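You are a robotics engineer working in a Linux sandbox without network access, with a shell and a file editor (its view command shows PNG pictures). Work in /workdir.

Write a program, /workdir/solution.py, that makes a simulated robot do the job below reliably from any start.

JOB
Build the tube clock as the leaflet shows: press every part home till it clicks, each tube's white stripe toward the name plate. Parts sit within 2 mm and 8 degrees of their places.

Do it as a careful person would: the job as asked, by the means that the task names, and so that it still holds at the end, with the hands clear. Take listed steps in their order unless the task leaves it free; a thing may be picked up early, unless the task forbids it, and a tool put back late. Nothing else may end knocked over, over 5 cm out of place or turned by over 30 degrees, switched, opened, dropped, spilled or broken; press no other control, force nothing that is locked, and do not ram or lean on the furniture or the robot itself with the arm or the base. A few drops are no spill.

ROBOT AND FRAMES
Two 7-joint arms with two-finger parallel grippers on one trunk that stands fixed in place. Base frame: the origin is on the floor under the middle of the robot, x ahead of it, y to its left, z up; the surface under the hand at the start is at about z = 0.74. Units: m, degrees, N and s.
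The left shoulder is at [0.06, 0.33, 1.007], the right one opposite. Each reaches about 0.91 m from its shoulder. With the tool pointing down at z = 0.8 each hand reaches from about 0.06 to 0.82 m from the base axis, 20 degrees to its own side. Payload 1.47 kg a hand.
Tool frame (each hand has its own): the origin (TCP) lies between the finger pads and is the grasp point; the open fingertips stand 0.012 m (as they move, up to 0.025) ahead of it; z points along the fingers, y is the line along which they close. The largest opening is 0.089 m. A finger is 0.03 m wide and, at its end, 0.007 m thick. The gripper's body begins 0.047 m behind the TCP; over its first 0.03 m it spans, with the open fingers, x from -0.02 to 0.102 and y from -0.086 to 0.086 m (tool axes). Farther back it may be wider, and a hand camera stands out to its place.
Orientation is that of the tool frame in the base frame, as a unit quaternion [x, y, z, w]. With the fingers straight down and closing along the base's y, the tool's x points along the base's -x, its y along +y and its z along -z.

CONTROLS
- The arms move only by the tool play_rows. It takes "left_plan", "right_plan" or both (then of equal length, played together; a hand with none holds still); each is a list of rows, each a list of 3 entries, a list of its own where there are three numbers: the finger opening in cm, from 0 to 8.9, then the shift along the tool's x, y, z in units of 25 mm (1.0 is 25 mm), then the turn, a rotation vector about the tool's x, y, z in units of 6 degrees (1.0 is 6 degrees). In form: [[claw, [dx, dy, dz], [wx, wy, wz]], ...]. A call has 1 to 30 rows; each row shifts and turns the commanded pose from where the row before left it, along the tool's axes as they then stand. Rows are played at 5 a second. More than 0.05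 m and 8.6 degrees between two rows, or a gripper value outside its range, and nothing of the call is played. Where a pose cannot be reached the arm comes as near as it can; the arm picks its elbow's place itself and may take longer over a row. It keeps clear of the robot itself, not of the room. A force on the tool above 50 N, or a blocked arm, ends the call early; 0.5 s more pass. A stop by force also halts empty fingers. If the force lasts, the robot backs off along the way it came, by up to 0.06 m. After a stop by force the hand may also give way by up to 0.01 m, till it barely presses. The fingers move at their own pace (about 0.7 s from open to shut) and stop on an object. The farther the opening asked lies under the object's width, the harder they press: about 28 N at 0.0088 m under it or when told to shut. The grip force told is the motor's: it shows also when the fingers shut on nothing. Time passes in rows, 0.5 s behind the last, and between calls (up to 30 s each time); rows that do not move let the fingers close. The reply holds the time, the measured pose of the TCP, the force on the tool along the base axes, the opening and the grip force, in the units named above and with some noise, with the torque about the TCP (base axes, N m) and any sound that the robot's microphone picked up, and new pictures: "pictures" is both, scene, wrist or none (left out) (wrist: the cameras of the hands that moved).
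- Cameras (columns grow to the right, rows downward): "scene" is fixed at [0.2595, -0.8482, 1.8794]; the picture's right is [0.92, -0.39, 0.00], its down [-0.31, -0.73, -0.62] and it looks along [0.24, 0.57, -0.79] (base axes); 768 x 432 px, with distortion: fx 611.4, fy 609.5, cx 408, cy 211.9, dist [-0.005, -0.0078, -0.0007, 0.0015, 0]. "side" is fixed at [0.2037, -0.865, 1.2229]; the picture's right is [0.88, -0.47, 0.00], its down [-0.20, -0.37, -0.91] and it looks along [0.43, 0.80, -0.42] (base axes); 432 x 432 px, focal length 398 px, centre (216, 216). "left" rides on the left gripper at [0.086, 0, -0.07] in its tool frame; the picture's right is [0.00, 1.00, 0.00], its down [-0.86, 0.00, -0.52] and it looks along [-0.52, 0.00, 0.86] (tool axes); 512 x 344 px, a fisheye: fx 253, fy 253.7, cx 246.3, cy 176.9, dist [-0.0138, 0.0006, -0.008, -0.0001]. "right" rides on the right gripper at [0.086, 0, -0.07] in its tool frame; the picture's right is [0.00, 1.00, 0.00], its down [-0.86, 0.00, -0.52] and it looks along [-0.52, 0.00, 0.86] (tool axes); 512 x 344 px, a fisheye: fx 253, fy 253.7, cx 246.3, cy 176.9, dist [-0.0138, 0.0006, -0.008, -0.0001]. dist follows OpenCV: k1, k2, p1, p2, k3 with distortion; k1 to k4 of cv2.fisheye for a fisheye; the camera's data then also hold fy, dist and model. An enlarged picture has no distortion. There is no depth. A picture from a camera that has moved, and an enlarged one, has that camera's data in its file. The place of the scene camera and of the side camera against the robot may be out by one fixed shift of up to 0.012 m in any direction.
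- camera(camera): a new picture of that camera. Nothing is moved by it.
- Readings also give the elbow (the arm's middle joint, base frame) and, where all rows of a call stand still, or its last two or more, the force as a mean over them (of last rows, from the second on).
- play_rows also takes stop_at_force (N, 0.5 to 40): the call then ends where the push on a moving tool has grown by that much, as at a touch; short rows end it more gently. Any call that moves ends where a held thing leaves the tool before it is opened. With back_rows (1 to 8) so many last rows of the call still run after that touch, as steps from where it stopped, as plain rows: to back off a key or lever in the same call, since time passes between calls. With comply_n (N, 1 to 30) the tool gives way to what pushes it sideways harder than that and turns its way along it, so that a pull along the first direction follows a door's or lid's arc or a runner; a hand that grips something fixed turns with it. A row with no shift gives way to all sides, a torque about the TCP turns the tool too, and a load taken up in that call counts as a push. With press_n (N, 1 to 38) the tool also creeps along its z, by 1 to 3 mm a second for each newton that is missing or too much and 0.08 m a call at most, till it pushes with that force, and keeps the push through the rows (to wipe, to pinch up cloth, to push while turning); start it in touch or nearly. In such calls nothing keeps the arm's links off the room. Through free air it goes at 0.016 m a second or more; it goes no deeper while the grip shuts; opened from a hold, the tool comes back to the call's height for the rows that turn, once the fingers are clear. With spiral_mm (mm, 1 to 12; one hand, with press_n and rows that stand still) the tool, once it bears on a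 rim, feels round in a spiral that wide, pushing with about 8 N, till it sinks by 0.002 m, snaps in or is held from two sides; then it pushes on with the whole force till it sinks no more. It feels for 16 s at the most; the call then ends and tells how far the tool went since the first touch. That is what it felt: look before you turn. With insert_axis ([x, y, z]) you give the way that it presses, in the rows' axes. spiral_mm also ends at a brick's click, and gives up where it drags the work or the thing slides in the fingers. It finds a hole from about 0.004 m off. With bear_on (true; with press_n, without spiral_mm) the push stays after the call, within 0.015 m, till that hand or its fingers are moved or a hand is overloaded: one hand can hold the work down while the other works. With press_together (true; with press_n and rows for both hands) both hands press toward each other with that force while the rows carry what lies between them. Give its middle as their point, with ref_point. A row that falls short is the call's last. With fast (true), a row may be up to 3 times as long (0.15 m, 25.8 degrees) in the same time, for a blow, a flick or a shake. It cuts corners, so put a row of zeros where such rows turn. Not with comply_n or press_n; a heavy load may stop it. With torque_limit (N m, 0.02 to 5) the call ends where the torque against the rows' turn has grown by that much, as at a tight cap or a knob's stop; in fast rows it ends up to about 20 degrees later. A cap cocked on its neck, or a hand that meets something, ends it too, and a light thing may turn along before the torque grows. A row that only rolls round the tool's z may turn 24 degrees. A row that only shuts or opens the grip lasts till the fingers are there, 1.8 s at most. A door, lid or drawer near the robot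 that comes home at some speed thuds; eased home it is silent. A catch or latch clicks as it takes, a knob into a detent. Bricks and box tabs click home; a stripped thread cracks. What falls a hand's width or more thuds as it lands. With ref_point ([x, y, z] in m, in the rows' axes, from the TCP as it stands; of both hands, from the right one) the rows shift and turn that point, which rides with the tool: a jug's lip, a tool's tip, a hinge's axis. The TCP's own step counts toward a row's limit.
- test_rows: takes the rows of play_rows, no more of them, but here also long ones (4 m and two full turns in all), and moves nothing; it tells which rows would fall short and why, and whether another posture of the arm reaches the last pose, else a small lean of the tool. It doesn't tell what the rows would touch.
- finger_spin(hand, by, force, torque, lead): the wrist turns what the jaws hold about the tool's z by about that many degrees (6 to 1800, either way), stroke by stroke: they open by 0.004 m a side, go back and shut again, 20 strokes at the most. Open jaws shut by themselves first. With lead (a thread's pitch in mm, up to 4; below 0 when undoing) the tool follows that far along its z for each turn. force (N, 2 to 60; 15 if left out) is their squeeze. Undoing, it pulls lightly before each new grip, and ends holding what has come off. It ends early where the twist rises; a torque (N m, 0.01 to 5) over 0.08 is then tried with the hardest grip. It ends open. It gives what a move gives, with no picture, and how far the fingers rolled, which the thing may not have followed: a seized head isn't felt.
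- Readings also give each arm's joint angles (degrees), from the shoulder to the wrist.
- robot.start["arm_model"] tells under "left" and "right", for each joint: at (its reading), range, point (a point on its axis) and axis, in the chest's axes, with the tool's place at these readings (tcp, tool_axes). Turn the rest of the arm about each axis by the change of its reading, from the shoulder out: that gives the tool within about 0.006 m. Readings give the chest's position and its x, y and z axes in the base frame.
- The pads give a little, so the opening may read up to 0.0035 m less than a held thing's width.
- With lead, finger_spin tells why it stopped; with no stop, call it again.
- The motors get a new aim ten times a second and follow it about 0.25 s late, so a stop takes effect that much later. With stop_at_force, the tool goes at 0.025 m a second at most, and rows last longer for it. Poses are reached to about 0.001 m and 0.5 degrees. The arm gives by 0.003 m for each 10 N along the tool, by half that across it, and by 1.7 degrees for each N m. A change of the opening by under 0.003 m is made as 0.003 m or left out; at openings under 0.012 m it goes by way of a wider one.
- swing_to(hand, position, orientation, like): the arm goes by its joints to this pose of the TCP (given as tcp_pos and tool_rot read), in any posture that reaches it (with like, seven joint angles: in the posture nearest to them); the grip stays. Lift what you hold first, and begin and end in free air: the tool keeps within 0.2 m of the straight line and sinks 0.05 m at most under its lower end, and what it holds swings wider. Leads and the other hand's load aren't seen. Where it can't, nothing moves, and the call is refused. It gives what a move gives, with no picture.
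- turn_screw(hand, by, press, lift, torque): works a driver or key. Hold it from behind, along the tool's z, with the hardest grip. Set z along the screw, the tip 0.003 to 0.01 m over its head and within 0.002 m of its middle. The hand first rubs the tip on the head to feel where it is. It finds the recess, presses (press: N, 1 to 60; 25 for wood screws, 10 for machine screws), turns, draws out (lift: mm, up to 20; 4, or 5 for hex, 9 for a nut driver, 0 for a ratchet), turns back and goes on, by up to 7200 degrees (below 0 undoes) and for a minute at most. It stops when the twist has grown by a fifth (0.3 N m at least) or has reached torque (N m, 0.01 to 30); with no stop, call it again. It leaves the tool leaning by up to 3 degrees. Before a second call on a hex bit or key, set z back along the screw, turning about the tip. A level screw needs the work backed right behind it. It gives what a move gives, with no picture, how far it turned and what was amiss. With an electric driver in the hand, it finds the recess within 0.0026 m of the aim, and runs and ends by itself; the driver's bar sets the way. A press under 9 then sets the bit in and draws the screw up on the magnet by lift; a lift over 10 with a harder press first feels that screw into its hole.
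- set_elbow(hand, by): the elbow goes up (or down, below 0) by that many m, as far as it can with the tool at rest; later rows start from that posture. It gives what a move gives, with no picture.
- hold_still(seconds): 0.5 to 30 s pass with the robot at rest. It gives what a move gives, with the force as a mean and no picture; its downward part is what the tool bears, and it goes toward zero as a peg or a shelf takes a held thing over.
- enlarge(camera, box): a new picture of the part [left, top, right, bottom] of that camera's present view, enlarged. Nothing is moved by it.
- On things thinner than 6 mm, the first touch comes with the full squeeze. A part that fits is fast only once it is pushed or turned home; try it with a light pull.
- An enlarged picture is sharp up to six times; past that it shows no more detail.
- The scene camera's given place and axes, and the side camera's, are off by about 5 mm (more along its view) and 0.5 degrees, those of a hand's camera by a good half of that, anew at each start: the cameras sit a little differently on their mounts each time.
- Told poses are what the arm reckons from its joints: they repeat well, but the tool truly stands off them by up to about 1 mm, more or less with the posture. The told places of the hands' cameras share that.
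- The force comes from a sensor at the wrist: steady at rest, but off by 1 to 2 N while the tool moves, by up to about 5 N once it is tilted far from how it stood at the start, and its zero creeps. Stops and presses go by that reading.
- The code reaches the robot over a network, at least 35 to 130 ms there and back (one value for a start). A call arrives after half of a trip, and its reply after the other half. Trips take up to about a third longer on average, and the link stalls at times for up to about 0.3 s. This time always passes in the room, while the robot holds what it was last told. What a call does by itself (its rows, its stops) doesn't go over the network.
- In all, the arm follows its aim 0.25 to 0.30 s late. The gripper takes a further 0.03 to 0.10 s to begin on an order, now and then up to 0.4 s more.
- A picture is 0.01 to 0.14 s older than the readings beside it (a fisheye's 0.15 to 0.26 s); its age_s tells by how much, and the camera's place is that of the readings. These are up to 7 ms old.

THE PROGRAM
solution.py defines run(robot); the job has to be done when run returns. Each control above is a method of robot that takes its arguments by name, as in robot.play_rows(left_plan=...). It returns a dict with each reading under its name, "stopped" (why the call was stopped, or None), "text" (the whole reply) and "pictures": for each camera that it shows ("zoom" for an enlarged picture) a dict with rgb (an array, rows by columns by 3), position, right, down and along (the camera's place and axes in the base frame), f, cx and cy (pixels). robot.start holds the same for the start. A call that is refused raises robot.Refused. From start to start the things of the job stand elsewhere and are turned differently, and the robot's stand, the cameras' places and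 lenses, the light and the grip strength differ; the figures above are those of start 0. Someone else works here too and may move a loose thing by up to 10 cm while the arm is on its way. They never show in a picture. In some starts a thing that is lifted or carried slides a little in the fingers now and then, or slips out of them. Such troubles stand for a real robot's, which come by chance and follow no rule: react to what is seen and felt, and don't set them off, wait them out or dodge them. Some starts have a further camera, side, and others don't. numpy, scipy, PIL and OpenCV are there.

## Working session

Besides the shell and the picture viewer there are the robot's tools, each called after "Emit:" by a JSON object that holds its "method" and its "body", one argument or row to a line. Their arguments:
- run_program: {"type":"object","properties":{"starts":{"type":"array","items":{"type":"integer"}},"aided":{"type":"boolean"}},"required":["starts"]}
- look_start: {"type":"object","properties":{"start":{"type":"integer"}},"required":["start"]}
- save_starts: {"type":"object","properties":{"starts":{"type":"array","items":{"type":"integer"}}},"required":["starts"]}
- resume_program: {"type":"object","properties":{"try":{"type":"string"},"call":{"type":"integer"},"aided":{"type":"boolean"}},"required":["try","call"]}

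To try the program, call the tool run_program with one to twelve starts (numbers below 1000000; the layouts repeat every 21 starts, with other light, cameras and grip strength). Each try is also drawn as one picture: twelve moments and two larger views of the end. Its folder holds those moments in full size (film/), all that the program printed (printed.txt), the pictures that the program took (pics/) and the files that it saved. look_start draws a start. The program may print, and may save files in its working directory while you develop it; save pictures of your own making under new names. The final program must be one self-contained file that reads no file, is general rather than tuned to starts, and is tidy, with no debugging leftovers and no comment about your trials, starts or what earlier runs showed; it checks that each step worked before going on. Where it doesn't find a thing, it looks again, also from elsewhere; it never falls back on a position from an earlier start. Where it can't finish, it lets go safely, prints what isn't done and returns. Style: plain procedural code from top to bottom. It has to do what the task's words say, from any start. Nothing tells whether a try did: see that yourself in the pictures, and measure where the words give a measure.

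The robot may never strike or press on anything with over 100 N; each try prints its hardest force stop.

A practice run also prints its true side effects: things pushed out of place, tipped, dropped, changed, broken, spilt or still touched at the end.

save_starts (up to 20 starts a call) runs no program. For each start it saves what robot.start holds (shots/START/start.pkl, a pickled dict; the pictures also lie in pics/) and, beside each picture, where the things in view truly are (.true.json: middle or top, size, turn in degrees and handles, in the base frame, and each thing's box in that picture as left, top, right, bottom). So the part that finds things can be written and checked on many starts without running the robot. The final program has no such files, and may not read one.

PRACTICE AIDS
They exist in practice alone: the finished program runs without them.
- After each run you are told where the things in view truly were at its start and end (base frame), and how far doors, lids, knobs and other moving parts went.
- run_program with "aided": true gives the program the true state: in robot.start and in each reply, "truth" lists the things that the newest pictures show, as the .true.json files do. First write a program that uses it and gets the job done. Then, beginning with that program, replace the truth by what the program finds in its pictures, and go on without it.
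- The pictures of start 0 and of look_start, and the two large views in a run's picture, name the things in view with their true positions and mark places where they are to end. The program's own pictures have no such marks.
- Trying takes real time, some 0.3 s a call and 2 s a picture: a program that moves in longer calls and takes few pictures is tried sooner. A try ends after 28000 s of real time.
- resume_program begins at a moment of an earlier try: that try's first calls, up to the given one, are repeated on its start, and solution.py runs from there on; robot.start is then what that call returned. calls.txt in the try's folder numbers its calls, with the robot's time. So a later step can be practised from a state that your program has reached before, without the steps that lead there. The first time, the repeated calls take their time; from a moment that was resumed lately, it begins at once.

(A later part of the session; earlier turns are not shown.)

```bash
cd /workdir; cat src/c_vision.py src/d_find.py
```

```text
# ---------------------------------------------------------------- pictures

def project(picture, points):
    """The pixels at which points of the base frame show."""
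    local = place(inverse(picture["pose"]), points)
    x, y, z = local[..., 0], local[..., 1], local[..., 2]
    if picture.get("model") == "fisheye":
        radius = np.maximum(np.hypot(x, y), 1e-9)
        angle = np.arctan2(radius, z)
        scale = angle * np.polyval(np.r_[picture["dist"][::-1], 1], angle ** 2) / radius
    else:
        scale = 1 / np.maximum(z, 1e-3)
    return np.stack([picture["cx"] + picture["f"] * x * scale,
                     picture["cy"] + picture.get("fy", picture["f"]) * y * scale], -1)


def camera_pose(picture):
    pose = shift(*picture["position"])
    pose[:3, :3] = np.array([picture["right"], picture["down"], picture["along"]]).T
    return pose


def remount(picture, correction):
    """The picture with its camera set right on its mount."""
    mount = picture["mount"] @ correction
    return dict(picture, mount=mount, pose=mount @ inverse(picture["mount"]) @ picture["pose"])


def draw_solids(picture, solids, pose, size):
    """A map of which solid (counted from 1) shows at each pixel."""
    labels = np.zeros(size, np.uint8)
    from_below = (picture["pose"] - pose)[:3, 3] @ pose[:3, 2] < 0
    for number, (_, corners, _) in sorted(enumerate(solids, 1), reverse=bool(from_below)):
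        hull = cv2.convexHull(project(picture, place(pose, corners)).astype(np.float32))
        cv2.fillConvexPoly(labels, np.round(hull * 16).astype(np.int32), number, shift=4)
    return labels


def outline(picture, corners, pose):
    """Points along a solid's outline as the camera sees it, with their outward directions."""
    pixels = project(picture, place(pose, corners))
    order = cv2.convexHull(pixels.astype(np.float32), returnPoints=False).ravel()
    ring = np.r_[order, order[0]]
    run = np.r_[0, np.cumsum(np.linalg.norm(np.diff(corners[ring], axis=0), axis=1))]
    steps = np.linspace(0, run[-1], int(np.clip(run[-1] / (2 * MM), 16, 80)), endpoint=False) + 0.3 * MM
    points = np.stack([np.interp(steps, run, corners[ring, k]) for k in range(3)], 1)
    along = np.diff(pixels[ring], axis=0)[np.searchsorted(run, steps).clip(1, len(order)) - 1]
    return points, along[:, ::-1] * [1, -1] / np.maximum(np.linalg.norm(along, axis=1), 1e-9)[:, None]


def sample(image, pixels, order=1):
    """An image's values at pixels; 0 outside it."""
    return map_coordinates(image, [pixels[..., 1], pixels[..., 0]], order=order)


def trace_edges(picture, solids, pose, reach):
    """Find a thing's outlines within reach (m) of where the pose puts them.

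    Gives the model's points, the pixels found for them, the outward directions, the pixels
    per metre and the edges' contrast."""
    labels = draw_solids(picture, solids, pose, picture["free"].shape)
    found = [(np.zeros((0, 3)), np.zeros((0, 2)), np.zeros((0, 2)), np.zeros(0), np.zeros(0))]
    for number, (colour, corners, traced) in enumerate(solids, 1):
        if not traced:
            continue
        points, normals = outline(picture, corners, pose)
        pixels = project(picture, place(pose, points))
        scale = picture["f"] / np.linalg.norm(place(pose, corners.mean(0)) - picture["pose"][:3, 3])
        steps = np.arange(-1, 1.001, 0.5 / max(2.5, round(reach * scale))) * max(2.5, round(reach * scale))
        lines = pixels[:, None] + steps[:, None] * normals[:, None]
        seen = (sample(labels, pixels - 2 * normals, 0) == number) & (sample(labels, pixels + 2 * normals, 0) < number)
        seen &= sample(picture["free"], lines, 0).all(1)
        if not seen.any():
            continue
        points, normals, pixels, lines = points[seen], normals[seen], pixels[seen], lines[seen]
        across = normals[:, None, ::-1] * [1.5, -1.5]
        profiles = np.stack([sum(sample(layer, lines + k * across) for k in (-1, 0, 1)) / 3
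                             for layer in picture["layers"]], -1)
        rim = np.stack([sample(layer, pixels - max(3, reach * scale / 2) * normals) for layer in picture["layers"]], -1)
        unlike = np.linalg.norm(profiles - (255 if colour == "white" else np.median(rim, 0)), axis=-1)
        rise = unlike[:, 2:] - unlike[:, :-2]
        rows, peak = np.arange(len(rise)), rise[:, 1:-1].argmax(1) + 1
        before, top, after = (rise[rows, peak + k] for k in (-1, 0, 1))
        offset = steps[peak + 1] + 0.25 * (before - after) / np.minimum(before - 2 * top + after, -1e-6)
        contrast = top * (top >= before) * (top >= after)
        found.append((points, pixels + offset[:, None] * normals, normals, np.full(len(points), scale), contrast))
    return [np.concatenate(column) for column in zip(*found)]


def nudge(values):
    """A small motion from three shifts (mm) and three turns (degrees)."""
    return shift(*np.asarray(values[:3]) * MM) @ spin(values[3:6], 1)


def fit_pose(pictures, solids, pose, slack, reach=3.0, mount_slack=1e-3):
    """Refine a pose by a thing's outlines.

    slack tells how far it may be off in its own axes (three times mm, three times degrees).
    Gives the pose, the share of the outline that agrees and the correction of the camera."""
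    slack = np.r_[np.maximum(slack, 1e-3), np.ones(6) * mount_slack]
    values, share = np.zeros(12), 0.0

    def corrected(values):
        return pose @ nudge(values[:6] * slack[:6]), [remount(p, nudge(values[6:] * slack[6:])) for p in pictures]

    def misses(values):
        now, views = corrected(values)
        return np.concatenate([((project(view, place(now, points)) - pixels) * normals).sum(1) / scale / MM
                               for view, (points, pixels, normals, scale, _) in zip(views, edges)])

    for step in reach, max(0.6 * reach, 0.8), max(0.3 * reach, 0.8), 0.8, 0.6:
        now, views = corrected(values)
        edges = [trace_edges(view, solids, now, step * MM) for view in views]
        weight = np.clip((np.concatenate([edge[4] for edge in edges]) - 1) / 3, 0, 1)
        if weight.sum() < 8:
            return pose, 0.0, np.eye(4)
        miss = misses(values)
        slopes = np.stack([(misses(values + 0.01 * unit) - miss) / 0.01 for unit in np.eye(12)], 1)
        change = np.zeros(12)
        for width in np.geomspace(step, 0.25 * step, 8):
            trust = weight / (1 + ((miss + slopes @ change) / width) ** 2) ** 2 / (3 * width) ** 2
            change = -np.linalg.solve(slopes.T * trust @ slopes + np.eye(12), slopes.T * trust @ miss + values)
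        values = values + change
        share = np.mean((np.abs(miss + slopes @ change) < 0.35) & (weight > 0.3))
    return corrected(values)[0], share, nudge(values[6:] * slack[6:])


def edge_map(picture):
    """Each pixel's edge as a complex number: its size tells how clear it is, its angle is twice its direction."""
    slopes = [np.dstack(np.gradient(cv2.GaussianBlur(np.sqrt(layer), (0, 0), 1))) @ [1j, 1] for layer in picture["layers"]]
    energy = cv2.GaussianBlur(np.sum(np.abs(slopes) ** 2, 0), (0, 0), 4)
    return np.sum(np.square(slopes), 0) / (energy + 15 * np.median(energy) + 1e-6)


def learn_marks(picture, solids, pose):
    """The edges that an enlarged picture shows on a thing: their places in its frame and their directions."""
    edges, camera = edge_map(picture), inverse(pose) @ picture["pose"]
    rows, columns = np.nonzero((np.abs(edges) > 0.6) & (picture["free"] > 0))
    rays = np.stack([columns - picture["cx"], rows - picture["cy"], 0 * rows + picture["f"]], 1) @ camera[:3, :3].T
    rays /= np.linalg.norm(rays, axis=1)[:, None]
    depth = np.full(len(rays), np.inf)
    for colour, corners, _ in solids:
        faces = ConvexHull(np.r_[corners, corners - 0.2 * MM * Z]).equations
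        slant = rays @ faces[:, :3].T
        crossing = (0.5 * MM - faces @ camera[:, 3]) / slant
        enter, leave = np.where(slant < 0, crossing, 0).max(1), np.where(slant > 0, crossing, 1).min(1)
        # What shows through glass is not part of the thing, and of the smoked hood only the rim is.
        hit = (enter < leave) & (leave - enter < {"glass": 0, "smoke": 4 * MM}.get(colour, 1))
        depth[hit] = np.minimum(depth, enter + 0.6 * MM)[hit]
    kept = np.nonzero(depth < np.inf)[0]
    kept = kept[::len(kept) // 700 + 1]
    return camera[:3, 3] + depth[kept, None] * rays[kept], np.angle(edges[rows[kept], columns[kept]])


def follow_marks(picture, points, angles, frame, spread):
    """How marks have moved in a frame, as for nudge; spread tells what to expect. Also gives how clear they are."""
    edges, middle, scatter = edge_map(picture), np.zeros(6), np.diag(np.square(spread))
    for blur in 5, 4, 3, 2, 1.5, 1, 1, 1, 0.7, 0.7, 0.7, 0.7:
        tries = RANDOM.multivariate_normal(middle, scatter, 500)
        turns = Rotation.from_rotvec(np.radians(tries[:, 3:])).as_matrix()
        moved = points @ turns.transpose(0, 2, 1) + tries[:, None, :3] * MM
        pixels = project(picture, place(frame, moved)).astype(np.float32)
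        scores = sum(cv2.remap(cv2.GaussianBlur(part, (0, 0), blur), pixels, None, cv2.INTER_LINEAR) @ wave / len(wave)
                     for part, wave in ((edges.real, np.cos(angles)), (edges.imag, np.sin(angles))))
        best = tries[np.argsort(0.003 * abs(scores.max()) * np.square(tries / spread).sum(1) - scores)[:40]]
        middle, scatter = best.mean(0), 1.5 * np.cov(best.T)
    return middle, scores.max()


# ---------------------------------------------------------------- finding things

# Red over green, blue over green and brightness, as logarithms against the table: middle and spread.
COLOURS = {
    "table": ((0, 0, 0), (0.035, 0.03, 0.25)), "wood": ((0.5, -0.58, 0.2), (0.05, 0.07, 0.2)),
    "black": ((0.16, -0.1, -0.95), (0.12, 0.1, 0.33)), "brown": ((0.42, -0.26, -0.48), (0.1, 0.09, 0.22)),
    "red": ((1, -0.22, -0.7), (0.33, 0.08, 0.4)), "blue": ((-0.08, 0.27, -0.55), (0.18, 0.13, 0.25)),
    "yellow": ((0.42, -0.95, 0), (0.08, 0.38, 0.3)), "green": ((-0.3, -0.55, -0.42), (0.27, 0.16, 0.22)),
    "brass": ((0.46, -0.9, 0.1), (0.05, 0.14, 0.35)), "shade": ((0.25, -0.45, -0.45), (0.14, 0.2, 0.25)),
    "orange": ((0.8, -0.6, -0.4), (0.15, 0.22, 0.28)), "navy": ((0.13, 0.03, -0.86), (0.1, 0.18, 0.3)),
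    "silver": ((0.27, -0.22, 0.45), (0.05, 0.05, 0.4)), "white": ((0.28, -0.24, 0.25), (0.05, 0.05, 0.5)),
    "beige": ((0.28, -0.25, 0.1), (0.05, 0.05, 0.22)), "smoke": ((0.23, -0.14, -0.17), (0.04, 0.04, 0.15)),
    "glass": ((0.14, -0.09, -0.21), (0.09, 0.08, 0.3)),
}
LAYER = {colour: number for number, colour in enumerate(COLOURS)}

# The colours that give a thing away, each with the height (mm) at which it shows on an upright thing.
KEYS = {"timer": {"red": 8}, "logic": {"blue": 8, "silver": 15}, "buzzer": {"yellow": 8, "black": 16},
        "power": {"green": 8, "yellow": 17}, "hood": {"smoke": 26}, "knob": {"brass": 14},
        "lamp": {"orange": 34}, "tube": {"black": 12, "beige": 50}, "plinth": {"black": 24}}
ROUND = ("knob", "lamp", "tube")
# The turns by which a thing may have tipped over, each with how far (mm) it is then off the table.
TIPS = {"lamp": [(90 * Y, 0), (45 * Y, 7)], "tube": [(88 * Y, 0)], "knob": [(90 * Y, 0), (180 * Y, 0)],
        "hood": [(90 * X, 0), (180 * X, 0), (90 * Y, 0)],
        **dict.fromkeys(MODULES, [(180 * X, 0), (110 * X, 0), (-110 * X, 0), (105 * Y, 0), (-105 * Y, 0)])}

CELL = 2 * MM
GRID = np.stack(np.meshgrid(np.arange(0.25, 1.05, CELL), np.arange(-0.75, 0.8, CELL), [TABLE_Z], indexing="ij"), -1)[:, :, 0]


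def cell_of(points):
    """Row and column of points in the maps of the table."""
    cells = np.round((np.asarray(points)[..., :2] - GRID[0, 0, :2]) / CELL).astype(int)
    return tuple(np.moveaxis(cells.clip(0, np.array(GRID.shape[:2]) - 1), -1, 0))


def weigh_colours(picture, thinning=1):
    """The picture, with every so many pixels kept, and how strongly each speaks for each colour."""
    picture = dict(picture, **{key: picture[key] / thinning for key in ("f", "fy", "cx", "cy") if key in picture})
    picture["free"] = picture["free"][::thinning, ::thinning]
    picture["layers"] = red, _, blue = [layer[::thinning, ::thinning] for layer in picture["layers"]]
    table = blue >= min(1.25, np.quantile(blue / (red + 2), 0.9)) * (red + 2)
    logs = [np.log(layer / (np.median(layer[table]) + 1) + 0.1) for layer in picture["layers"]]
    features = logs[0] - logs[1], logs[2] - logs[1], logs[1]
    density = np.stack([(1 + sum(((feature - m) / s) ** 2 for feature, m, s in zip(features, middle, spread)) / 6) ** -4
                        / float(np.prod(spread)) for middle, spread in COLOURS.values()])
    others = density[1:].mean(0) + 2
    evidence = np.log(density / (0.5 * density[0] + others)).clip(-1.5, 1.5)
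    evidence[0] = np.log(density[0] / others).clip(-2, 0.7)
    ground = np.maximum(evidence[0], evidence[LAYER["wood"]].clip(-2, 0.4))
    return dict(picture, evidence=np.r_[evidence, [ground]] * picture["free"], surface=GRID, cells={})


def table_map(pictures, colour, height):
    """How strongly the pictures speak for a colour at a height (mm) over each cell of the table."""
    total, weight = -0.3, 0.3
    for picture in pictures:
        if height not in picture["cells"]:
            picture["cells"][height] = project(picture, picture["surface"] + height * MM * Z).astype(np.float32)
        evidence, free = (cv2.remap(layer, picture["cells"][height], None, cv2.INTER_LINEAR)
                          for layer in (picture["evidence"][LAYER[colour]], picture["free"].astype(np.float32)))
        nearness = (0.4 / np.linalg.norm(GRID - picture["pose"][:3, 3], axis=-1)) ** 2
        total, weight = total + nearness * evidence, weight + nearness * free
    return total / weight


def corners_of(solids, pose):
    return place(pose, np.concatenate([corners for _, corners, _ in solids]))


def middle_of(solids, pose):
    corners = corners_of(solids, np.eye(4))
    return place(pose, (corners.min(0) + corners.max(0)) / 2)


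def lowest(solids, pose):
    return corners_of(solids, pose)[:, 2].min()


def resting(solids, turn, spot):
    """The pose of a thing that is turned so and rests with its middle over the spot."""
    x, y, _ = spot - middle_of(solids, turn)
    return shift(x, y, spot[2] - lowest(solids, turn)) @ turn


def agreement(pictures, solids, pose, shifts):
    """For each shift of the pose, how well the thing's colours and the bare table or wood round it match the pictures."""
    middle, total, weight = middle_of(solids, pose), 0, 1e-9
    layers = np.array([-1] + [LAYER[colour] for colour, _, _ in solids])
    for picture in pictures:
        scale = picture["f"] / np.linalg.norm(middle - picture["pose"][:3, 3])
        rim = int(3 * MM * scale + 1.5)
        pixels = project(picture, corners_of(solids, pose))
        corner, size = pixels.min(0).astype(int) - rim, np.ptp(pixels, axis=0).astype(int) + 2 * rim + 2
        labels = draw_solids(dict(picture, cx=picture["cx"] - corner[0], cy=picture["cy"] - corner[1]),
                             solids, pose, size[::-1])
        rows, columns = np.nonzero(cv2.dilate(labels, np.ones((2 * rim + 1,) * 2, np.uint8)))
        chosen = np.linspace(0, len(rows) - 1, min(len(rows), 250 + 50 * len(solids))).astype(int)
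        rows, columns = rows[chosen], columns[chosen]
        moves = np.round(project(picture, middle + shifts) - project(picture, middle)).astype(int) + corner
        at = tuple((moves[:, k, None] + index).clip(0, limit - 1)
                   for k, index, limit in zip((1, 0), (rows, columns), picture["free"].shape))
        labels = labels[rows, columns]
        share = np.where(labels > 0, 1 / max(1, np.sum(labels > 0)), 0.5 / max(1, np.sum(labels == 0)))
        seen = picture["free"][at] @ (share * (labels > 0))
        total = total + scale * (seen * (picture["evidence"][(layers[labels],) + at] @ share) - 0.1 * (1 - seen))
        weight = weight + scale * (0.9 * seen + 0.1)
    return total / weight


def rank(pictures, solids, poses, radius):
    """Each pose shifted, within a radius, to where it matches the pictures best; with its score, the best first."""
    steps = np.linspace(-radius, radius, 2 * int(min(radius / (1.5 * MM), 6)) + 1)
    shifts = np.stack(np.meshgrid(steps, steps, [0]), -1).reshape(-1, 3)
    found = []
    for pose in poses:
        scores = agreement(pictures, solids, pose, shifts) - (0.15 if tilt_of(pose) > 5 else 0)
        found.append((scores.max(), shift(*shifts[scores.argmax()]) @ pose))
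    return sorted(found, key=lambda entry: -entry[0])


def match(pictures, solids, poses, radius):
    """The best score and pose of a thing that is within a radius, and a few degrees of yaw, of one of the poses."""
    score, pose = rank(pictures, solids, poses, radius)[0]
    for yaw_step in 4, 1.5:
        radius = max(radius / 3, 1.6 * MM)
        poses = [turned_about(middle_of(solids, pose), k * yaw_step) @ pose for k in (0, -1, 1, -2, 2)]
        score, pose = rank(pictures, solids, poses, radius)[0]
    return score, pose


def match_freely(pictures, solids, pose):
    """Like match, for a thing that may lie askew on something else. It takes pictures from two sides."""
    ray = middle_of(solids, pose) - pictures[-1]["pose"][:3, 3]
    turn, shifts, best = np.eye(4), np.outer(np.linspace(-0.06, 0.06, 61), ray / np.linalg.norm(ray)), -np.inf
    for spread in np.geomspace(1, 0.15, 150):
        scores = agreement(pictures, solids, turn @ pose, shifts)
        if scores.max() > best:
            best, pose = scores.max(), shift(*shifts[scores.argmax()]) @ turn @ pose
        middle = middle_of(solids, pose)
        turn = shift(*middle) @ spin(RANDOM.normal(size=3), 15 * spread) @ shift(*-middle)
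        shifts = RANDOM.normal(size=(60, 3)) * 3 * MM * spread
    return best, pose


def ways_to_rest(kind, spot, fallen):
    """The poses in which a thing may be found at a spot: upright and, if asked for, fallen over."""
    return [shift(z=height * MM) @ resting(SHAPES[kind], spin(Z, yaw) @ spin(tip, 1), spot)
            for tip, height in [(0 * Y, 0)] + (TIPS[kind] if fallen else [])
            for yaw in ([0] if kind in ROUND and tip[1] % 180 == 0 else range(0, 360, 15))]


def candidates(pictures, kind, allowed, count):
    """The places at which a kind's colours show best, with bare table round them."""
    sizes = np.ptp(corners_of(SHAPES[kind], np.eye(4)), axis=0)
    upright, fallen = (np.mean([table_map(pictures, colour, min(height, most)) for colour, height in KEYS[kind].items()], 0)
                       for most in (100, 8))
    bare = 0.6 * table_map(pictures, "table", 8)
    blur = 0.25 * sizes[:2].min() / CELL
    strength = np.max([cv2.GaussianBlur(colours - bare, (0, 0), blur)
                       + cv2.GaussianBlur(1.7 * bare - colours, (0, 0), 5 * blur) for colours in (upright, fallen)], 0)
    strength[~allowed] = -np.inf
    spots = []
    for _ in range(count):
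        spots.append(pictures[0]["surface"][np.unravel_index(strength.argmax(), strength.shape)])
        strength[np.linalg.norm((GRID - spots[-1])[..., :2], axis=-1) < max(0.5 * sizes.max(), 0.025)] = -np.inf
    return spots


def best_views(pictures, spot):
    """The three nearest pictures that show a spot."""
    seeing = [picture for picture in pictures if sample(picture["free"], project(picture, spot[None]), 0)[0]]
    return sorted(seeing, key=lambda picture: np.linalg.norm(picture["pose"][:3, 3] - spot))[:3]


def search(pictures, kind, solids, allowed, count, fallen=False):
    """The likeliest poses of things of a kind, each with its score, the best first."""
    radius = {"plinth": 0.06, "hood": 0.05}.get(kind, 0.015)
    found = [match(best_views(pictures, spot), solids, ways_to_rest(kind, spot, fallen), radius)
             for spot in candidates(pictures, kind, allowed, count) if best_views(pictures, spot)]
    return sorted(found, key=lambda entry: -entry[0])


def stripe_heading(picture, pose):
    """Which way a standing tube's white stripe faces, or None if the picture does not show it."""
    angles = heading(picture["pose"][:3, 3] - pose[:3, 3]) + np.arange(-84, 85)
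    ring = 11 * MM * np.stack([np.cos(np.radians(angles)), np.sin(np.radians(angles)), 0 * angles], 1)
    pixels = project(picture, pose[:3, 3] + ring[:, None] + np.outer(np.arange(10, 14.1, 0.5) * MM, Z))
    light = np.median(np.log(sample(np.min(picture["layers"], 0), pixels) + 8), 1)
    sums = np.convolve(light, np.ones(8) / 8, "valid")
    contrast = np.minimum(sums[12:-20], sums[20:-12]) - np.maximum(sums[:-32], sums[32:])
    if contrast.max() < 0.5:
        return None
    near = np.abs(np.arange(len(light)) - contrast.argmax() - 19.5) < 16
    return np.average(angles[near], weights=np.clip(2 * (light[near] - light[near].min()) / np.ptp(light[near]) - 0.7, 0, 0.6))
```

```bash
cd /workdir; cat src/e_motion.py src/f_world.py
```

```text
# ---------------------------------------------------------------- arms

ARMS = {}
SIDE = {"left": 1, "right": -1}
SWING_Z = 0.95
SWING_RADIUS = 0.64
WRIST = -0.22 * Z


class Setback(Exception):
    """A step did not work and has to be tried afresh."""


def take_readings(reply):
    """Keep the newest readings of both arms, and whether the part in a hand was heard to click."""
    for hand, arm in ARMS.items():
        if arm["load"] and "snap" in str(reply.get("heard")):
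            arm["load"]["clicked"] = True
        if hand + "_tcp_pos" in reply:
            arm["tool"] = shift(*reply[hand + "_tcp_pos"])
            arm["tool"][:3, :3] = Rotation.from_quat(reply[hand + "_tool_rot"]).as_matrix()
            arm["gap"] = reply[hand + "_finger_gap"]
            arm["joints"] = np.array(reply[hand + "_joint angles"])
    return reply


def learn_arms(start):
    for hand in HANDS:
        model, chest = start["arm_model"][hand], np.array(start["chest position"])
        rest = shift(*(chest + model["tcp"]))
        rest[:3, :3] = Rotation.from_matrix(np.array(model["tool_axes"]).T).as_matrix()
        axes = np.array(model["axis"])
        ARMS[hand] = {"at": np.array(model["at"]), "range": np.array(model["range"]), "rest": rest,
                      "points": chest + model["point"], "axes": axes / np.linalg.norm(axes, axis=1)[:, None],
                      "opening": start[hand + "_finger_gap"], "lens": start["pictures"][hand], "fix": np.eye(4),
                      "load": None, "parked": False}
    take_readings(start)
    for arm in ARMS.values():
        arm["mount"] = inverse(arm["tool"]) @ camera_pose(arm["lens"])
        arm["aim"] = arm["tool"]


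def arm_chain(hand, joints):
    """The tool's pose and each joint's point and axis at these joint angles."""
    arm, moved, points, axes = ARMS[hand], np.eye(4), [], []
    for point, axis, angle in zip(arm["points"], arm["axes"], joints - arm["at"]):
        points.append(place(moved, point))
        axes.append(moved[:3, :3] @ axis)
        link = spin(axis, angle)
        link[:3, 3] = point - link[:3, :3] @ point
        moved = moved @ link
    return moved @ arm["rest"], np.array(points), np.array(axes)


def joints_for(hand, tool):
    """Joint angles of the elbow-up posture for a tool pose, or None if it is out of easy reach."""
    arm = ARMS[hand]
    wrist = place(tool, -0.25 * Z) - arm["points"][0]
    joints = np.array([heading(wrist) * arm["axes"][0, 2], 20, 0, 90, 0, 70, 0])
    now, _, axes = arm_chain(hand, joints)
    joints[6] = heading([now[:3, 0] @ tool[:3, 0], np.cross(now[:3, 0], tool[:3, 0]) @ axes[6]])
    low, high = arm["range"][:, 0] + 10, arm["range"][:, 1] - 10
    ease = np.array([1, 1, 0.35, 1, 0.6, 1, 1])
    for _ in range(25):
        now, points, axes = arm_chain(hand, joints)
        miss = np.r_[tool[:3, 3] - now[:3, 3], 0.25 * cv2.Rodrigues(tool[:3, :3] @ now[:3, :3].T)[0].ravel()]
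        if np.linalg.norm(miss) < 0.3 * MM:
            return joints if np.all((low < joints) & (joints < high)) else None
        jacobian = np.vstack([np.cross(axes, now[:3, 3] - points).T, 0.25 * axes.T]) * ease
        change = np.degrees(jacobian.T @ np.linalg.solve(jacobian @ jacobian.T + 2e-4 * np.eye(6), miss)) * ease
        joints = joints + change * min(1, 25 / np.abs(change).max())
    return None


def tool_down(yaw, lean=0.0):
    """The tool pointing down with its camera toward yaw, leaning so that the camera rises."""
    return spin(Z, yaw) @ spin(Y, -lean) @ spin(X, 180)


def raised(pose, height):
    return shift(z=height) @ pose


def drawn_in(hand, tool, point, radius):
    """A tool pose moved level toward the shoulder till a point of its frame is within a radius of it."""
    outward = (place(tool, point) - ARMS[hand]["points"][0])[:2]
    return shift(*outward * min(0, radius / np.linalg.norm(outward) - 1)) @ tool


def overhead(hand, tool):
    """The pose over a tool pose from which the arm swings clear of everything."""
    return drawn_in(hand, raised(tool, max(0, SWING_Z - tool[2, 3])), np.zeros(3), SWING_RADIUS)


def check_load(hand):
    arm = ARMS[hand]
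    if arm["load"] and not arm["load"]["clicked"] and arm["gap"] < arm["load"]["width"] - 3.5 * MM:
        raise Setback(f"the {arm['load']['kind']} slipped")


def play(robot, hand, poses, **options):
    """Lead the tool through poses, one a row. Unless the options ask for one, a stop is a setback."""
    arm, rows = ARMS[hand], []
    for pose in poses:
        step, arm["aim"] = inverse(arm["aim"]) @ pose, pose
        rows.append([arm["opening"] * 100, (step[:3, 3] / 0.025).tolist(), (turn_vector(step) / 6).tolist()])
    for first in range(0, len(rows), 30):
        reply = take_readings(robot.play_rows(**{hand + "_plan": rows[first:first + 30]}, **options))
        if reply["stopped"]:
            break
    short = np.linalg.norm(arm["aim"][:3, 3] - arm["tool"][:3, 3]) > 5 * MM
    if reply["stopped"] or short or "press_n" in options:
        arm["aim"] = arm["tool"]
    check_load(hand)
    if not options and (reply["stopped"] or short):
        raise Setback(f"the {hand} arm was held up: {reply['stopped'] or 'it fell short'}")
    return reply


def stay(robot, hand, rows, **options):
    return play(robot, hand, [ARMS[hand]["aim"]] * rows, **options)


def move_straight(robot, hand, goal, pace=0.035, **options):
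    """Move the tool along a line, by pace (m) a row."""
    start = ARMS[hand]["aim"]
    way, turn = goal[:3, 3] - start[:3, 3], turn_vector(inverse(start) @ goal)
    count = int(max(np.linalg.norm(way) / pace, np.linalg.norm(turn) / 8)) + 1
    return play(robot, hand, [shift(*way * k / count) @ start @ spin(turn, k / count) for k in range(1, count + 1)], **options)


def set_opening(robot, hand, opening):
    ARMS[hand]["opening"] = float(np.clip(opening, 0, 0.089))
    return stay(robot, hand, 2)


def swing_joints(robot, hand, goal):
    arm, joints = ARMS[hand], joints_for(hand, goal)
    if joints is None:
        raise Setback("a pose is out of reach")
    reply = take_readings(robot.swing_to(hand=hand, position=goal[:3, 3].tolist(), like=joints.tolist(),
                                         orientation=Rotation.from_matrix(goal[:3, :3]).as_quat().tolist()))
    arm["aim"] = arm["tool"] if reply["stopped"] else goal
    check_load(hand)
    if reply["stopped"]:
        raise Setback(f"the {hand} arm was held up: {reply['stopped']}")


def swing(robot, hand, goal):
    """Take the tool to a pose in free air by way of the poses overhead, and of an easy one if there is no direct way."""
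    arm, over = ARMS[hand], overhead(hand, goal)
    if not np.allclose(overhead(hand, arm["aim"]), arm["aim"], atol=2 * MM):
        move_straight(robot, hand, overhead(hand, arm["aim"]))
    try:
        swing_joints(robot, hand, over)
    except robot.Refused:
        between = shift(*(arm["aim"] + over)[:2, 3] / 2, SWING_Z + 0.05) @ tool_down(0)
        swing_joints(robot, hand, overhead(hand, between))
        swing_joints(robot, hand, over)
    if not np.allclose(over, goal):
        move_straight(robot, hand, goal)


def park(robot, hand):
    if not ARMS[hand]["parked"]:
        swing(robot, hand, shift(0.28, 0.5 * SIDE[hand], 1.03) @ tool_down(35 * SIDE[hand]))
        ARMS[hand]["parked"] = True


def travel(robot, hand, goal):
    """Swing one arm to a pose, with the other out of its way."""
    park(robot, HANDS[hand == "left"])
    ARMS[hand]["parked"] = False
    swing(robot, hand, goal)


def prepare(hand, picture):
    """Add to a hand camera's picture its pose, its smoothed layers and where the hand hides nothing."""
    arm = ARMS[hand]
    mount = arm["tool"] @ arm["mount"]
    picture = remount(dict(picture, pose=camera_pose(dict(picture, position=mount[:3, 3])), mount=mount), arm["fix"])
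    free = draw_solids(picture, hand_solids(arm["gap"])[:7], arm["tool"], picture["rgb"].shape[:2]) == 0
    if picture.get("model") == "fisheye":
        rows, columns = np.indices(free.shape)
        free &= np.hypot(columns - picture["cx"], rows - picture["cy"]) < picture["f"]
    picture["free"] = cv2.erode(free.astype(np.uint8), np.ones((15, 15), np.uint8), borderValue=0)
    picture["layers"] = cv2.split(cv2.GaussianBlur(picture["rgb"].astype(np.float32), (0, 0), 0.8))
    return picture


def wide_view(robot, hand):
    take_readings(robot.hold_still(seconds=0.5))
    return prepare(hand, robot.camera(camera=hand)["pictures"][hand])


def close_up(robot, hand, points, margin=0.012):
    """An enlarged picture around points of the base frame."""
    arm = ARMS[hand]
    take_readings(robot.hold_still(seconds=0.5))
    lens = dict(arm["lens"], pose=arm["tool"] @ arm["mount"])
    pixels = project(lens, points)
    distance = np.linalg.norm(np.mean(points, 0) - lens["pose"][:3, 3])
    size = np.array(lens["rgb"].shape[1::-1])
    half = np.clip(np.ptp(pixels, axis=0).max() / 2 + margin * lens["f"] / distance, 43, 150)
    middle = np.clip((pixels.min(0) + pixels.max(0)) / 2, half, size - half)
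    box = np.r_[middle - half, middle + half].astype(int).tolist()
    return prepare(hand, robot.enlarge(camera=hand, box=box)["pictures"]["zoom"])


# ---------------------------------------------------------------- what is where

WORLD = {"plinth": None, "measured": False, "seated": [], "setbacks": 0}
# Where the TCP goes to look over the table (ahead, to its own side), and how far the tool leans there.
VIEWS = ((0.4, 0.45, 45), (0.68, 0.42, 35), (0.66, 0.12, 35), (0.41, 0.08, 45))
WORK_AREA = (np.abs(GRID[..., 0] - 0.64) < 0.32) & (np.abs(GRID[..., 1]) < 0.7)
# Scores of a wide view above which a tall part is taken to stand there.
LIKELY = {"hood": 0.2, "lamp": -0.7, "tube": -0.1}


def untraced(solids, pose):
    return [(colour, place(pose, corners), False) for colour, corners, _ in solids]


def assembly():
    """The plinth with the parts that sit on it, as one thing."""
    return SHAPES["plinth"] + [solid for kind, seat in WORLD["seated"] for solid in untraced(SHAPES[kind], seat)]


def widened(heights, margin):
    return cv2.dilate(heights, cv2.getStructuringElement(cv2.MORPH_ELLIPSE, (2 * round(margin / CELL) + 1,) * 2))


def footprint(solids, pose, margin):
    """A map of a thing's heights over the table, widened by a margin."""
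    heights = np.zeros(GRID.shape[:2], np.float32)
    for _, corners, _ in sorted(untraced(solids, pose), key=lambda solid: solid[1][:, 2].max()):
        hull = cv2.convexHull(np.stack(cell_of(corners)[::-1], 1).astype(np.int32))
        cv2.fillConvexPoly(heights, hull, corners[:, 2].max() - TABLE_Z)
    return widened(heights, margin)


def surface():
    """The points of the table and the plinth on which a part may lie."""
    return GRID + footprint(assembly(), WORLD["plinth"], 0)[..., None] * Z


def discount_plinth(picture):
    """A weighed picture in which the colours that belong on the plinth count as bare ground."""
    labels = draw_solids(picture, assembly(), WORLD["plinth"], picture["free"].shape)
    rows, columns = np.nonzero(labels)
    evidence = picture["evidence"].copy()
    layers = np.array([LAYER[colour] for colour, _, _ in assembly()])
    expected = evidence[layers[labels[rows, columns] - 1], rows, columns]
    evidence[:, rows, columns] = (evidence[:, rows, columns] - 1.3 * expected.clip(0)).clip(-1.5)
    evidence[0, rows, columns] = evidence[-1, rows, columns] = expected.clip(max=0.4)
    return dict(picture, evidence=evidence, surface=surface(), cells={})


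def map_heights(pictures):
    """How high things stand on the table: racks and small things by a rule of thumb, large ones as steep slopes."""
    bare = table_map(pictures, "table", 8)
    bare[footprint(SHAPES["plinth"], WORLD["plinth"], 0.014) > 0] = 1
    covered = (bare < -1.1).astype(np.uint8)
    large = cv2.morphologyEx(covered, cv2.MORPH_OPEN, np.ones((35, 35), np.uint8))
    wood = cv2.morphologyEx((table_map(pictures, "wood", 15) > 0).astype(np.uint8), cv2.MORPH_OPEN, np.ones((4, 4), np.uint8))
    wood = cv2.morphologyEx(wood, cv2.MORPH_CLOSE, np.ones((9, 9), np.uint8))
    WORLD["fixed"] = np.maximum(0.015 * wood, 0.02 * large + 2.5 * CELL * cv2.distanceTransform(large, cv2.DIST_L2, 3))
    WORLD["loose"] = np.maximum(0.02 * covered * (1 - widened(wood, 0.006)), 0.0005 * (bare < -0.5))


def note_part(kind, pose):
    WORLD["loose"] = np.maximum(WORLD["loose"], footprint(SHAPES[kind], pose, 0.002))


def forget_part(kind, pose):
    """Take a part out of the map of obstacles, and its place out of the lists of finds."""
    under = footprint(SHAPES[kind], pose, 0.006)
    blobs = cv2.connectedComponents((WORLD["loose"] > 0).astype(np.uint8))[1]
    WORLD["loose"][np.isin(blobs, blobs[under > 0]) & (widened(under, 0.014) > 0)] = 0
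    spot = middle_of(SHAPES[kind], pose)
    for other, finds in WORLD["finds"].items():
        finds[:] = [(score, find) for score, find in finds
                    if np.hypot(*(middle_of(SHAPES[other], find) - spot)[:2]) > (0.05 if other == "hood" else 0.015)]


def calibrate(robot, hand):
    """Measure the plinth from three sides, and from this how the hand's camera sits on its mount."""
    arm, plinth, pictures = ARMS[hand], WORLD["plinth"], []
    outward = heading(plinth[:3, 3] - arm["points"][0])
    for side, along in (-120, 0.03), (0, -0.03), (120, 0):
        tool = shift(*place(plinth, [along, 0, 0.15 + along])) @ tool_down(outward + side)
        travel(robot, hand, shift(*overhead(hand, tool)[:2, 3] - tool[:2, 3]) @ tool)
        pictures.append(close_up(robot, hand, corners_of(SHAPES["plinth"], plinth), 0))
    seen = [match([weigh_colours(picture, 2)], assembly(), [plinth], 0.015)[1] for picture in pictures]
    plinth = shift(*np.mean(seen, 0)[:3, 3]) @ spin(Z, heading(np.mean(seen, 0)[:3, 0]))
    fix = shift(*np.mean([(plinth - pose)[:3, 3] @ picture["mount"][:3, :3] for pose, picture in zip(seen, pictures)], 0))
    rings = [(colour, corners, traced and len(corners) > 4) for colour, corners, traced in assembly()]
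    for solids, reach in (rings, 4), (assembly(), 1):
        views = [remount(picture, fix) for picture in pictures]
        plinth, share, more = fit_pose(views, solids, plinth, [3, 3, 0, 0, 0, 2], reach, [2, 2, 3, 0.3, 0.3, 0.3])
        fix = fix @ more
    if share < 0.5:
        raise Setback("the plinth could not be measured")
    WORLD["plinth"], arm["fix"] = plinth, arm["fix"] @ fix


def survey(robot, kinds):
    """Look over the table with both hands for the plinth, the parts still needed and what is in the way."""
    pictures = []
    for hand in HANDS:
        set_opening(robot, hand, 0.089)
        for ahead, aside, lean in VIEWS:
            travel(robot, hand, shift(ahead, aside * SIDE[hand], 1.03) @ tool_down(0, lean))
            pictures.append(weigh_colours(wide_view(robot, hand)))
    score, plinth = search(pictures, "plinth", assembly(), WORK_AREA, 2)[0]
    if score < -0.4:
        raise Setback("the plinth is not to be seen")
    known = WORLD["plinth"]
    if not WORLD["measured"] or apart(known, plinth) > 0.012 or abs(heading((inverse(known) @ plinth)[:2, 0])) > 5:
        WORLD.update(plinth=plinth, measured=False)
        for hand in HANDS[::-1]:
            calibrate(robot, hand)
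        WORLD["measured"] = True
    map_heights(pictures)
    pictures = [discount_plinth(picture) for picture in pictures]
    # After a setback any part may have fallen over, or onto the plinth.
    troubled = WORLD["setbacks"] > 0
    allowed = WORK_AREA & ((footprint(SHAPES["plinth"], WORLD["plinth"], 0.004) == 0) | troubled)
    WORLD["finds"] = {kind: search(pictures, kind, SHAPES[kind], allowed, kinds.count(kind) + 5, troubled or kind == "lamp")
                      for kind in dict.fromkeys(kinds)}
    for kind, least in LIKELY.items():
        for score, pose in WORLD["finds"].get(kind, [])[:kinds.count(kind)]:
            if score > least:
                note_part(kind, pose)
```

```bash
cd /workdir; cat src/g_plan.py
```

```text
# ---------------------------------------------------------------- planning grasps

IMPOSSIBLE = 1000
LIFT = 0.09
SOCKET_HEIGHT = 0.0305
ALL_ROUND = range(0, 360, 15)
# These parts settle upright by themselves when they are let go at a tilt.
SQUAT = (*MODULES, "knob")
SYMMETRY = {"hood": (0, 180), "knob": ALL_ROUND, "lamp": ALL_ROUND}


def grip(start, end, width, directions, floor=-99, lean=-1, cost=0, roll=0):
    """A way to hold a part (mm): the line that the pads touch, the width, where the camera may face, how low the
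    fingertips may go, the lean up to which it can be pressed home like that, how little the grip is liked, and
    how far it is rolled about the part's length."""
    return {"line": np.linspace(start, end, 12) * MM, "width": width * MM, "floor": floor * MM, "lean": lean,
            "turns": [spin(X, roll) @ spin(Z, direction) for direction in directions], "cost": cost,
            "margin": (5 if start[2] == end[2] else 2) * MM}


def module_grips(kind, x, y, width, top):
    return [grip((x, y, 7.6), (x, y, top), width, (0, 180), 8.5, 10),
            grip((-6, 0, 6.8), (6, 0, 6.8), 23, (0, 180), cost=5),
            grip((0, -6, 6.8), (0, 6, 6.8), MODULES[kind][1], (90, 270), cost=5)]


GRIPS = {
    "timer": module_grips("timer", -2, 1.8, 18, 13.6), "logic": module_grips("logic", -7, 1.6, 17, 15.6),
    "buzzer": module_grips("buzzer", 0, 2, 16, 16.5), "power": module_grips("power", -6, 1.5, 17, 18),
    "hood": [grip((0, 0, 4), (0, 0, 26), 40, (0, 180), 4, 10)]
    + [grip((x, 0, 2), (x, 0, 26), 40, (0, 180), cost=30) for x in (-70, 70)]
    + [grip((x, -20, 13), (x, 20, 13), 26.3, (0, 180), cost=30, roll=90) for x in (-80, 80)],
    "knob": [grip((0, 0, 0), (0, 0, 15), 22, ALL_ROUND, lean=20)],
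    "lamp": [grip((0, 0, 9), (0, 0, 25), 11, ALL_ROUND, 9, 60), grip((0, 0, 7), (0, 0, 25), 11, ALL_ROUND, 1.5, 60, 5),
             grip((0, 0, 26), (0, 0, 39), 8, ALL_ROUND, 26, 60, 25)],
    # The glass has twelve facets, and sits best in the fingers when held across two of them.
    "tube": [grip((0, 0, 28), (0, 0, 54), 18.5, range(15, 360, 30), 28, 20),
             grip((0, 0, 28), (0, 0, 54), 18.5, (0, 180), 28, cost=3)],
}


def lay_pads(way, turn, pose, ground):
    """The tool's pose in the part's frame that covers a grip's line best at a given turn, and the length covered."""
    tip, outside = tip_reach(way["width"]), way["width"] / 2 + 0.013
    across, deep = np.meshgrid(np.linspace(-12, 12, 9) * MM, np.arange(-8, 25, 0.5) * MM)
    origins = way["line"].mean(0) - place(turn, np.stack([across.ravel(), 0 * deep.ravel(), tip - deep.ravel()], 1))
    corners = origins[:, None] + place(turn, list(product((-0.015, 0.015), (-outside, outside), (tip, tip - 0.03))))
    clear = (corners[..., 2].min(1) > way["floor"]) & (place(pose, corners)[..., 2].min(1) > ground + 1.5 * MM)
    line = (way["line"] - origins[:, None]) @ turn[:3, :3]
    inside = np.minimum(0.015 - np.abs(line[..., 0]), 0.015 - np.abs(line[..., 2] - tip + 0.015))
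    cover = clear * np.clip(inside / way["margin"], 0, 1).mean(1) * np.linalg.norm(way["line"][-1] - way["line"][0])
    best = np.argmax(cover - 0.05 * np.abs(across.ravel()) - 0.001 * deep.ravel())
    return shift(*origins[best]) @ turn, cover[best]


def grasps(kind, pose, pressing):
    """The ways to take a part where it rests, each as cost, tool pose in the part's frame and width."""
    ground, found = max(TABLE_Z, lowest(SHAPES[kind], pose)), []
    if ground > TABLE_Z + 0.018:
        ground = max(ground, TABLE_Z + SOCKET_HEIGHT)
    for way in GRIPS[kind]:
        for start in way["turns"]:
            askew = abs((pose @ start)[2, 1])
            for lean in range(-180, 180, 5) if askew < (0.2 if pressing else 0.6) else []:
                turn = start @ tool_down(0, lean)
                slant = 180 - tilt_of(pose @ turn)
                if slant < 58 and not (pressing and abs(lean) > way["lean"]):
                    grasp, cover = lay_pads(way, turn, pose, ground)
                    if cover > 2 * MM:
                        cost = way["cost"] + 0.3 * slant + 50 * askew + 0.4 * abs(lean) * pressing + 0.06 / cover
                        found.append((cost, grasp, way["width"]))
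    return sorted(found, key=lambda entry: entry[0])


@cache
def hand_points(gap):
    """Points all over the gripper, the closer together the nearer to the fingertips."""
    points = []
    for _, corners, _ in hand_solids(gap):
        low, high = corners.min(0), corners.max(0)
        step = 3 * MM if high[2] > -0.01 else 8 * MM
        grid = np.stack(np.meshgrid(*(np.linspace(a, b, int((b - a) / step) + 2) for a, b in zip(low, high))), -1)
        points.append(grid[((grid == low) | (grid == high)).any(-1)])
    return np.concatenate(points)


def obstacles():
    """Maps of the heights to keep above, with wider and wider margins, each with the cost of not doing so."""
    heights = np.max([WORLD["fixed"], WORLD["loose"], footprint(assembly(), WORLD["plinth"], 0)], 0).astype(np.float32)
    return [(cost, widened(heights, margin) + TABLE_Z) for cost, margin in ((IMPOSSIBLE, 0), (25, 0.002), (10, 0.006), (4, 0.016))]


def clearance(points, heights):
    return np.min(points[:, 2] - heights[cell_of(points)])


def effort(hand, tool, gap, maps):
    """The cost of a tool pose, from the arm's stretch and the room round the hand."""
    stretch = np.linalg.norm(place(tool, WRIST) - ARMS[hand]["points"][0])
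    if not 0.27 < stretch < 0.725:
        return IMPOSSIBLE
    points = place(tool, hand_points(gap))
    cells = cell_of(points)
    crowding = sum(cost for cost, heights in maps if (heights[cells] > points[:, 2]).any())
    return crowding + 20 * abs(stretch - 0.5) + 300 * max(0, stretch - 0.68, 0.35 - stretch)


def outlook(hand, tool):
    """The pose from which the camera sees, past the fingers, the place that a tool pose works on."""
    back = tool @ shift(-0.04, 0, -LIFT)
    return drawn_in(hand, raised(back, max(0, tool[2, 3] + LIFT - back[2, 3])), WRIST, 0.69)


def can_visit(hand, tool, maps):
    return (effort(hand, tool, 0.05, maps[:2]) < IMPOSSIBLE
            and all(joints_for(hand, pose) is not None for pose in (tool, overhead(hand, tool))))


def can_work(hand, tool, maps):
    return can_visit(hand, outlook(hand, tool), maps) and all(joints_for(hand, raised(tool, up)) is not None for up in (0, LIFT))


def attitude(kind, pose, grasp, aim):
    """How a part is let go at the origin, for each of the aims: "seat", "upright", "quarter turn" and "as it lies"."""
    if aim == "seat":
        return np.eye(4)
    tool = grasp if aim == "upright" else pose @ grasp
    lean, back = heading([-tool[2, 2], tool[2, 0]]), 0
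    if aim == "quarter turn":
        back = np.copysign(90, lean)
    elif aim == "upright" and tilt_of(pose) > 45 and kind in SQUAT:
        back = np.clip(lean, -25, 25)
    return resting(SHAPES[kind], tool @ spin(Y, -back) @ inverse(grasp), np.zeros(3))


def best_move(kind, pose, aim, places, maps):
    """The cheapest way to carry a part to one of the places, which come with costs of their own, or None."""
    least, move = IMPOSSIBLE, None
    for cost, grasp, width in grasps(kind, pose, aim == "seat") if places else []:
        turn = attitude(kind, pose, grasp, aim)
        slant = 180 - tilt_of(turn @ grasp)
        if aim == "quarter turn":
            cost += 5000 * middle_of(SHAPES[kind], turn)[2]
        if aim != "seat":
            cost += 0.005 * slant ** 2
        for hand in HANDS if cost < least and slant < 62 else []:
            # After setbacks chance has a say, so that the same way is not tried over and over.
            taking = cost + effort(hand, pose @ grasp, width + 0.012, maps) + 6 * WORLD["setbacks"] * RANDOM.random()
            if taking >= least:
                continue
            totals = np.array([taking + extra + effort(hand, at @ turn @ grasp, width + 0.006, maps) for extra, at in places])
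            if totals.min() >= least or not can_work(hand, pose @ grasp, maps):
                continue
            for k in totals.argsort()[:6]:
                target = places[k][1] @ turn
                if totals[k] < least and can_work(hand, target @ grasp, maps):
                    least = totals[k] - 1
                    move = {"hand": hand, "kind": kind, "grasp": grasp, "width": width, "target": target, "aim": aim}
    return move


def free_places(kind, pose, seat, maps):
    """Roomy places on the table for a part to wait at, handy for the arm nearest to its seat, each with its cost."""
    room = CELL * cv2.distanceTransform((maps[0][1] <= np.float32(TABLE_Z)).astype(np.uint8), cv2.DIST_L2, 3)
    needed = max(0.03, np.linalg.norm(np.ptp(corners_of(SHAPES[kind], np.eye(4)), axis=0)) / 2)
    shoulder = min((arm["points"][0] for arm in ARMS.values()), key=lambda point: np.linalg.norm(point - seat[:3, 3]))
    stretch = np.linalg.norm((GRID - shoulder)[..., :2], axis=-1)
    cost = (500 * np.maximum(0, needed + 0.05 - room) + 400 * np.maximum(0, np.abs(stretch - 0.5) - 0.1)
            + 20 * np.linalg.norm(GRID - pose[:3, 3], axis=-1))
    cost[(room < needed) | (GRID[..., 0] < 0.37 + needed) | ~WORK_AREA] = IMPOSSIBLE
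    spots = []
    while len(spots) < 5 and cost.min() < IMPOSSIBLE:
        spots.append((cost.min(), GRID[np.unravel_index(cost.argmin(), cost.shape)]))
        cost[np.linalg.norm(GRID - spots[-1][1], axis=-1) < 0.12] = IMPOSSIBLE
    return [(cost, shift(*spot) @ spin(Z, yaw)) for cost, spot in spots for yaw in range(0, 360, 30)]


def plan_move(kind, pose, seat, ready):
    """The next move for a part: to its seat if it is ready and that can be done, else to a better place on the table."""
    maps = obstacles()
    seats = [(0, seat @ spin(Z, yaw)) for yaw in SYMMETRY.get(kind, (0,))] if ready else []
    waiting, lying = free_places(kind, pose, seat, maps), resting(SHAPES[kind], pose, np.zeros(3))
    for aim, places in ("seat", seats), ("upright", waiting), ("quarter turn", waiting if tilt_of(pose) > 45 else []):
        move = best_move(kind, pose, aim, places, maps)
        if not move and places and tilt_of(pose) > 70:
            onward = (entry for entry in waiting if best_move(kind, entry[1] @ lying, aim, places, maps))
            move = best_move(kind, pose, "as it lies", list(islice(onward, 6)), maps)
        if move:
            return move
    raise Setback(f"there is no way to take the {kind}")
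```

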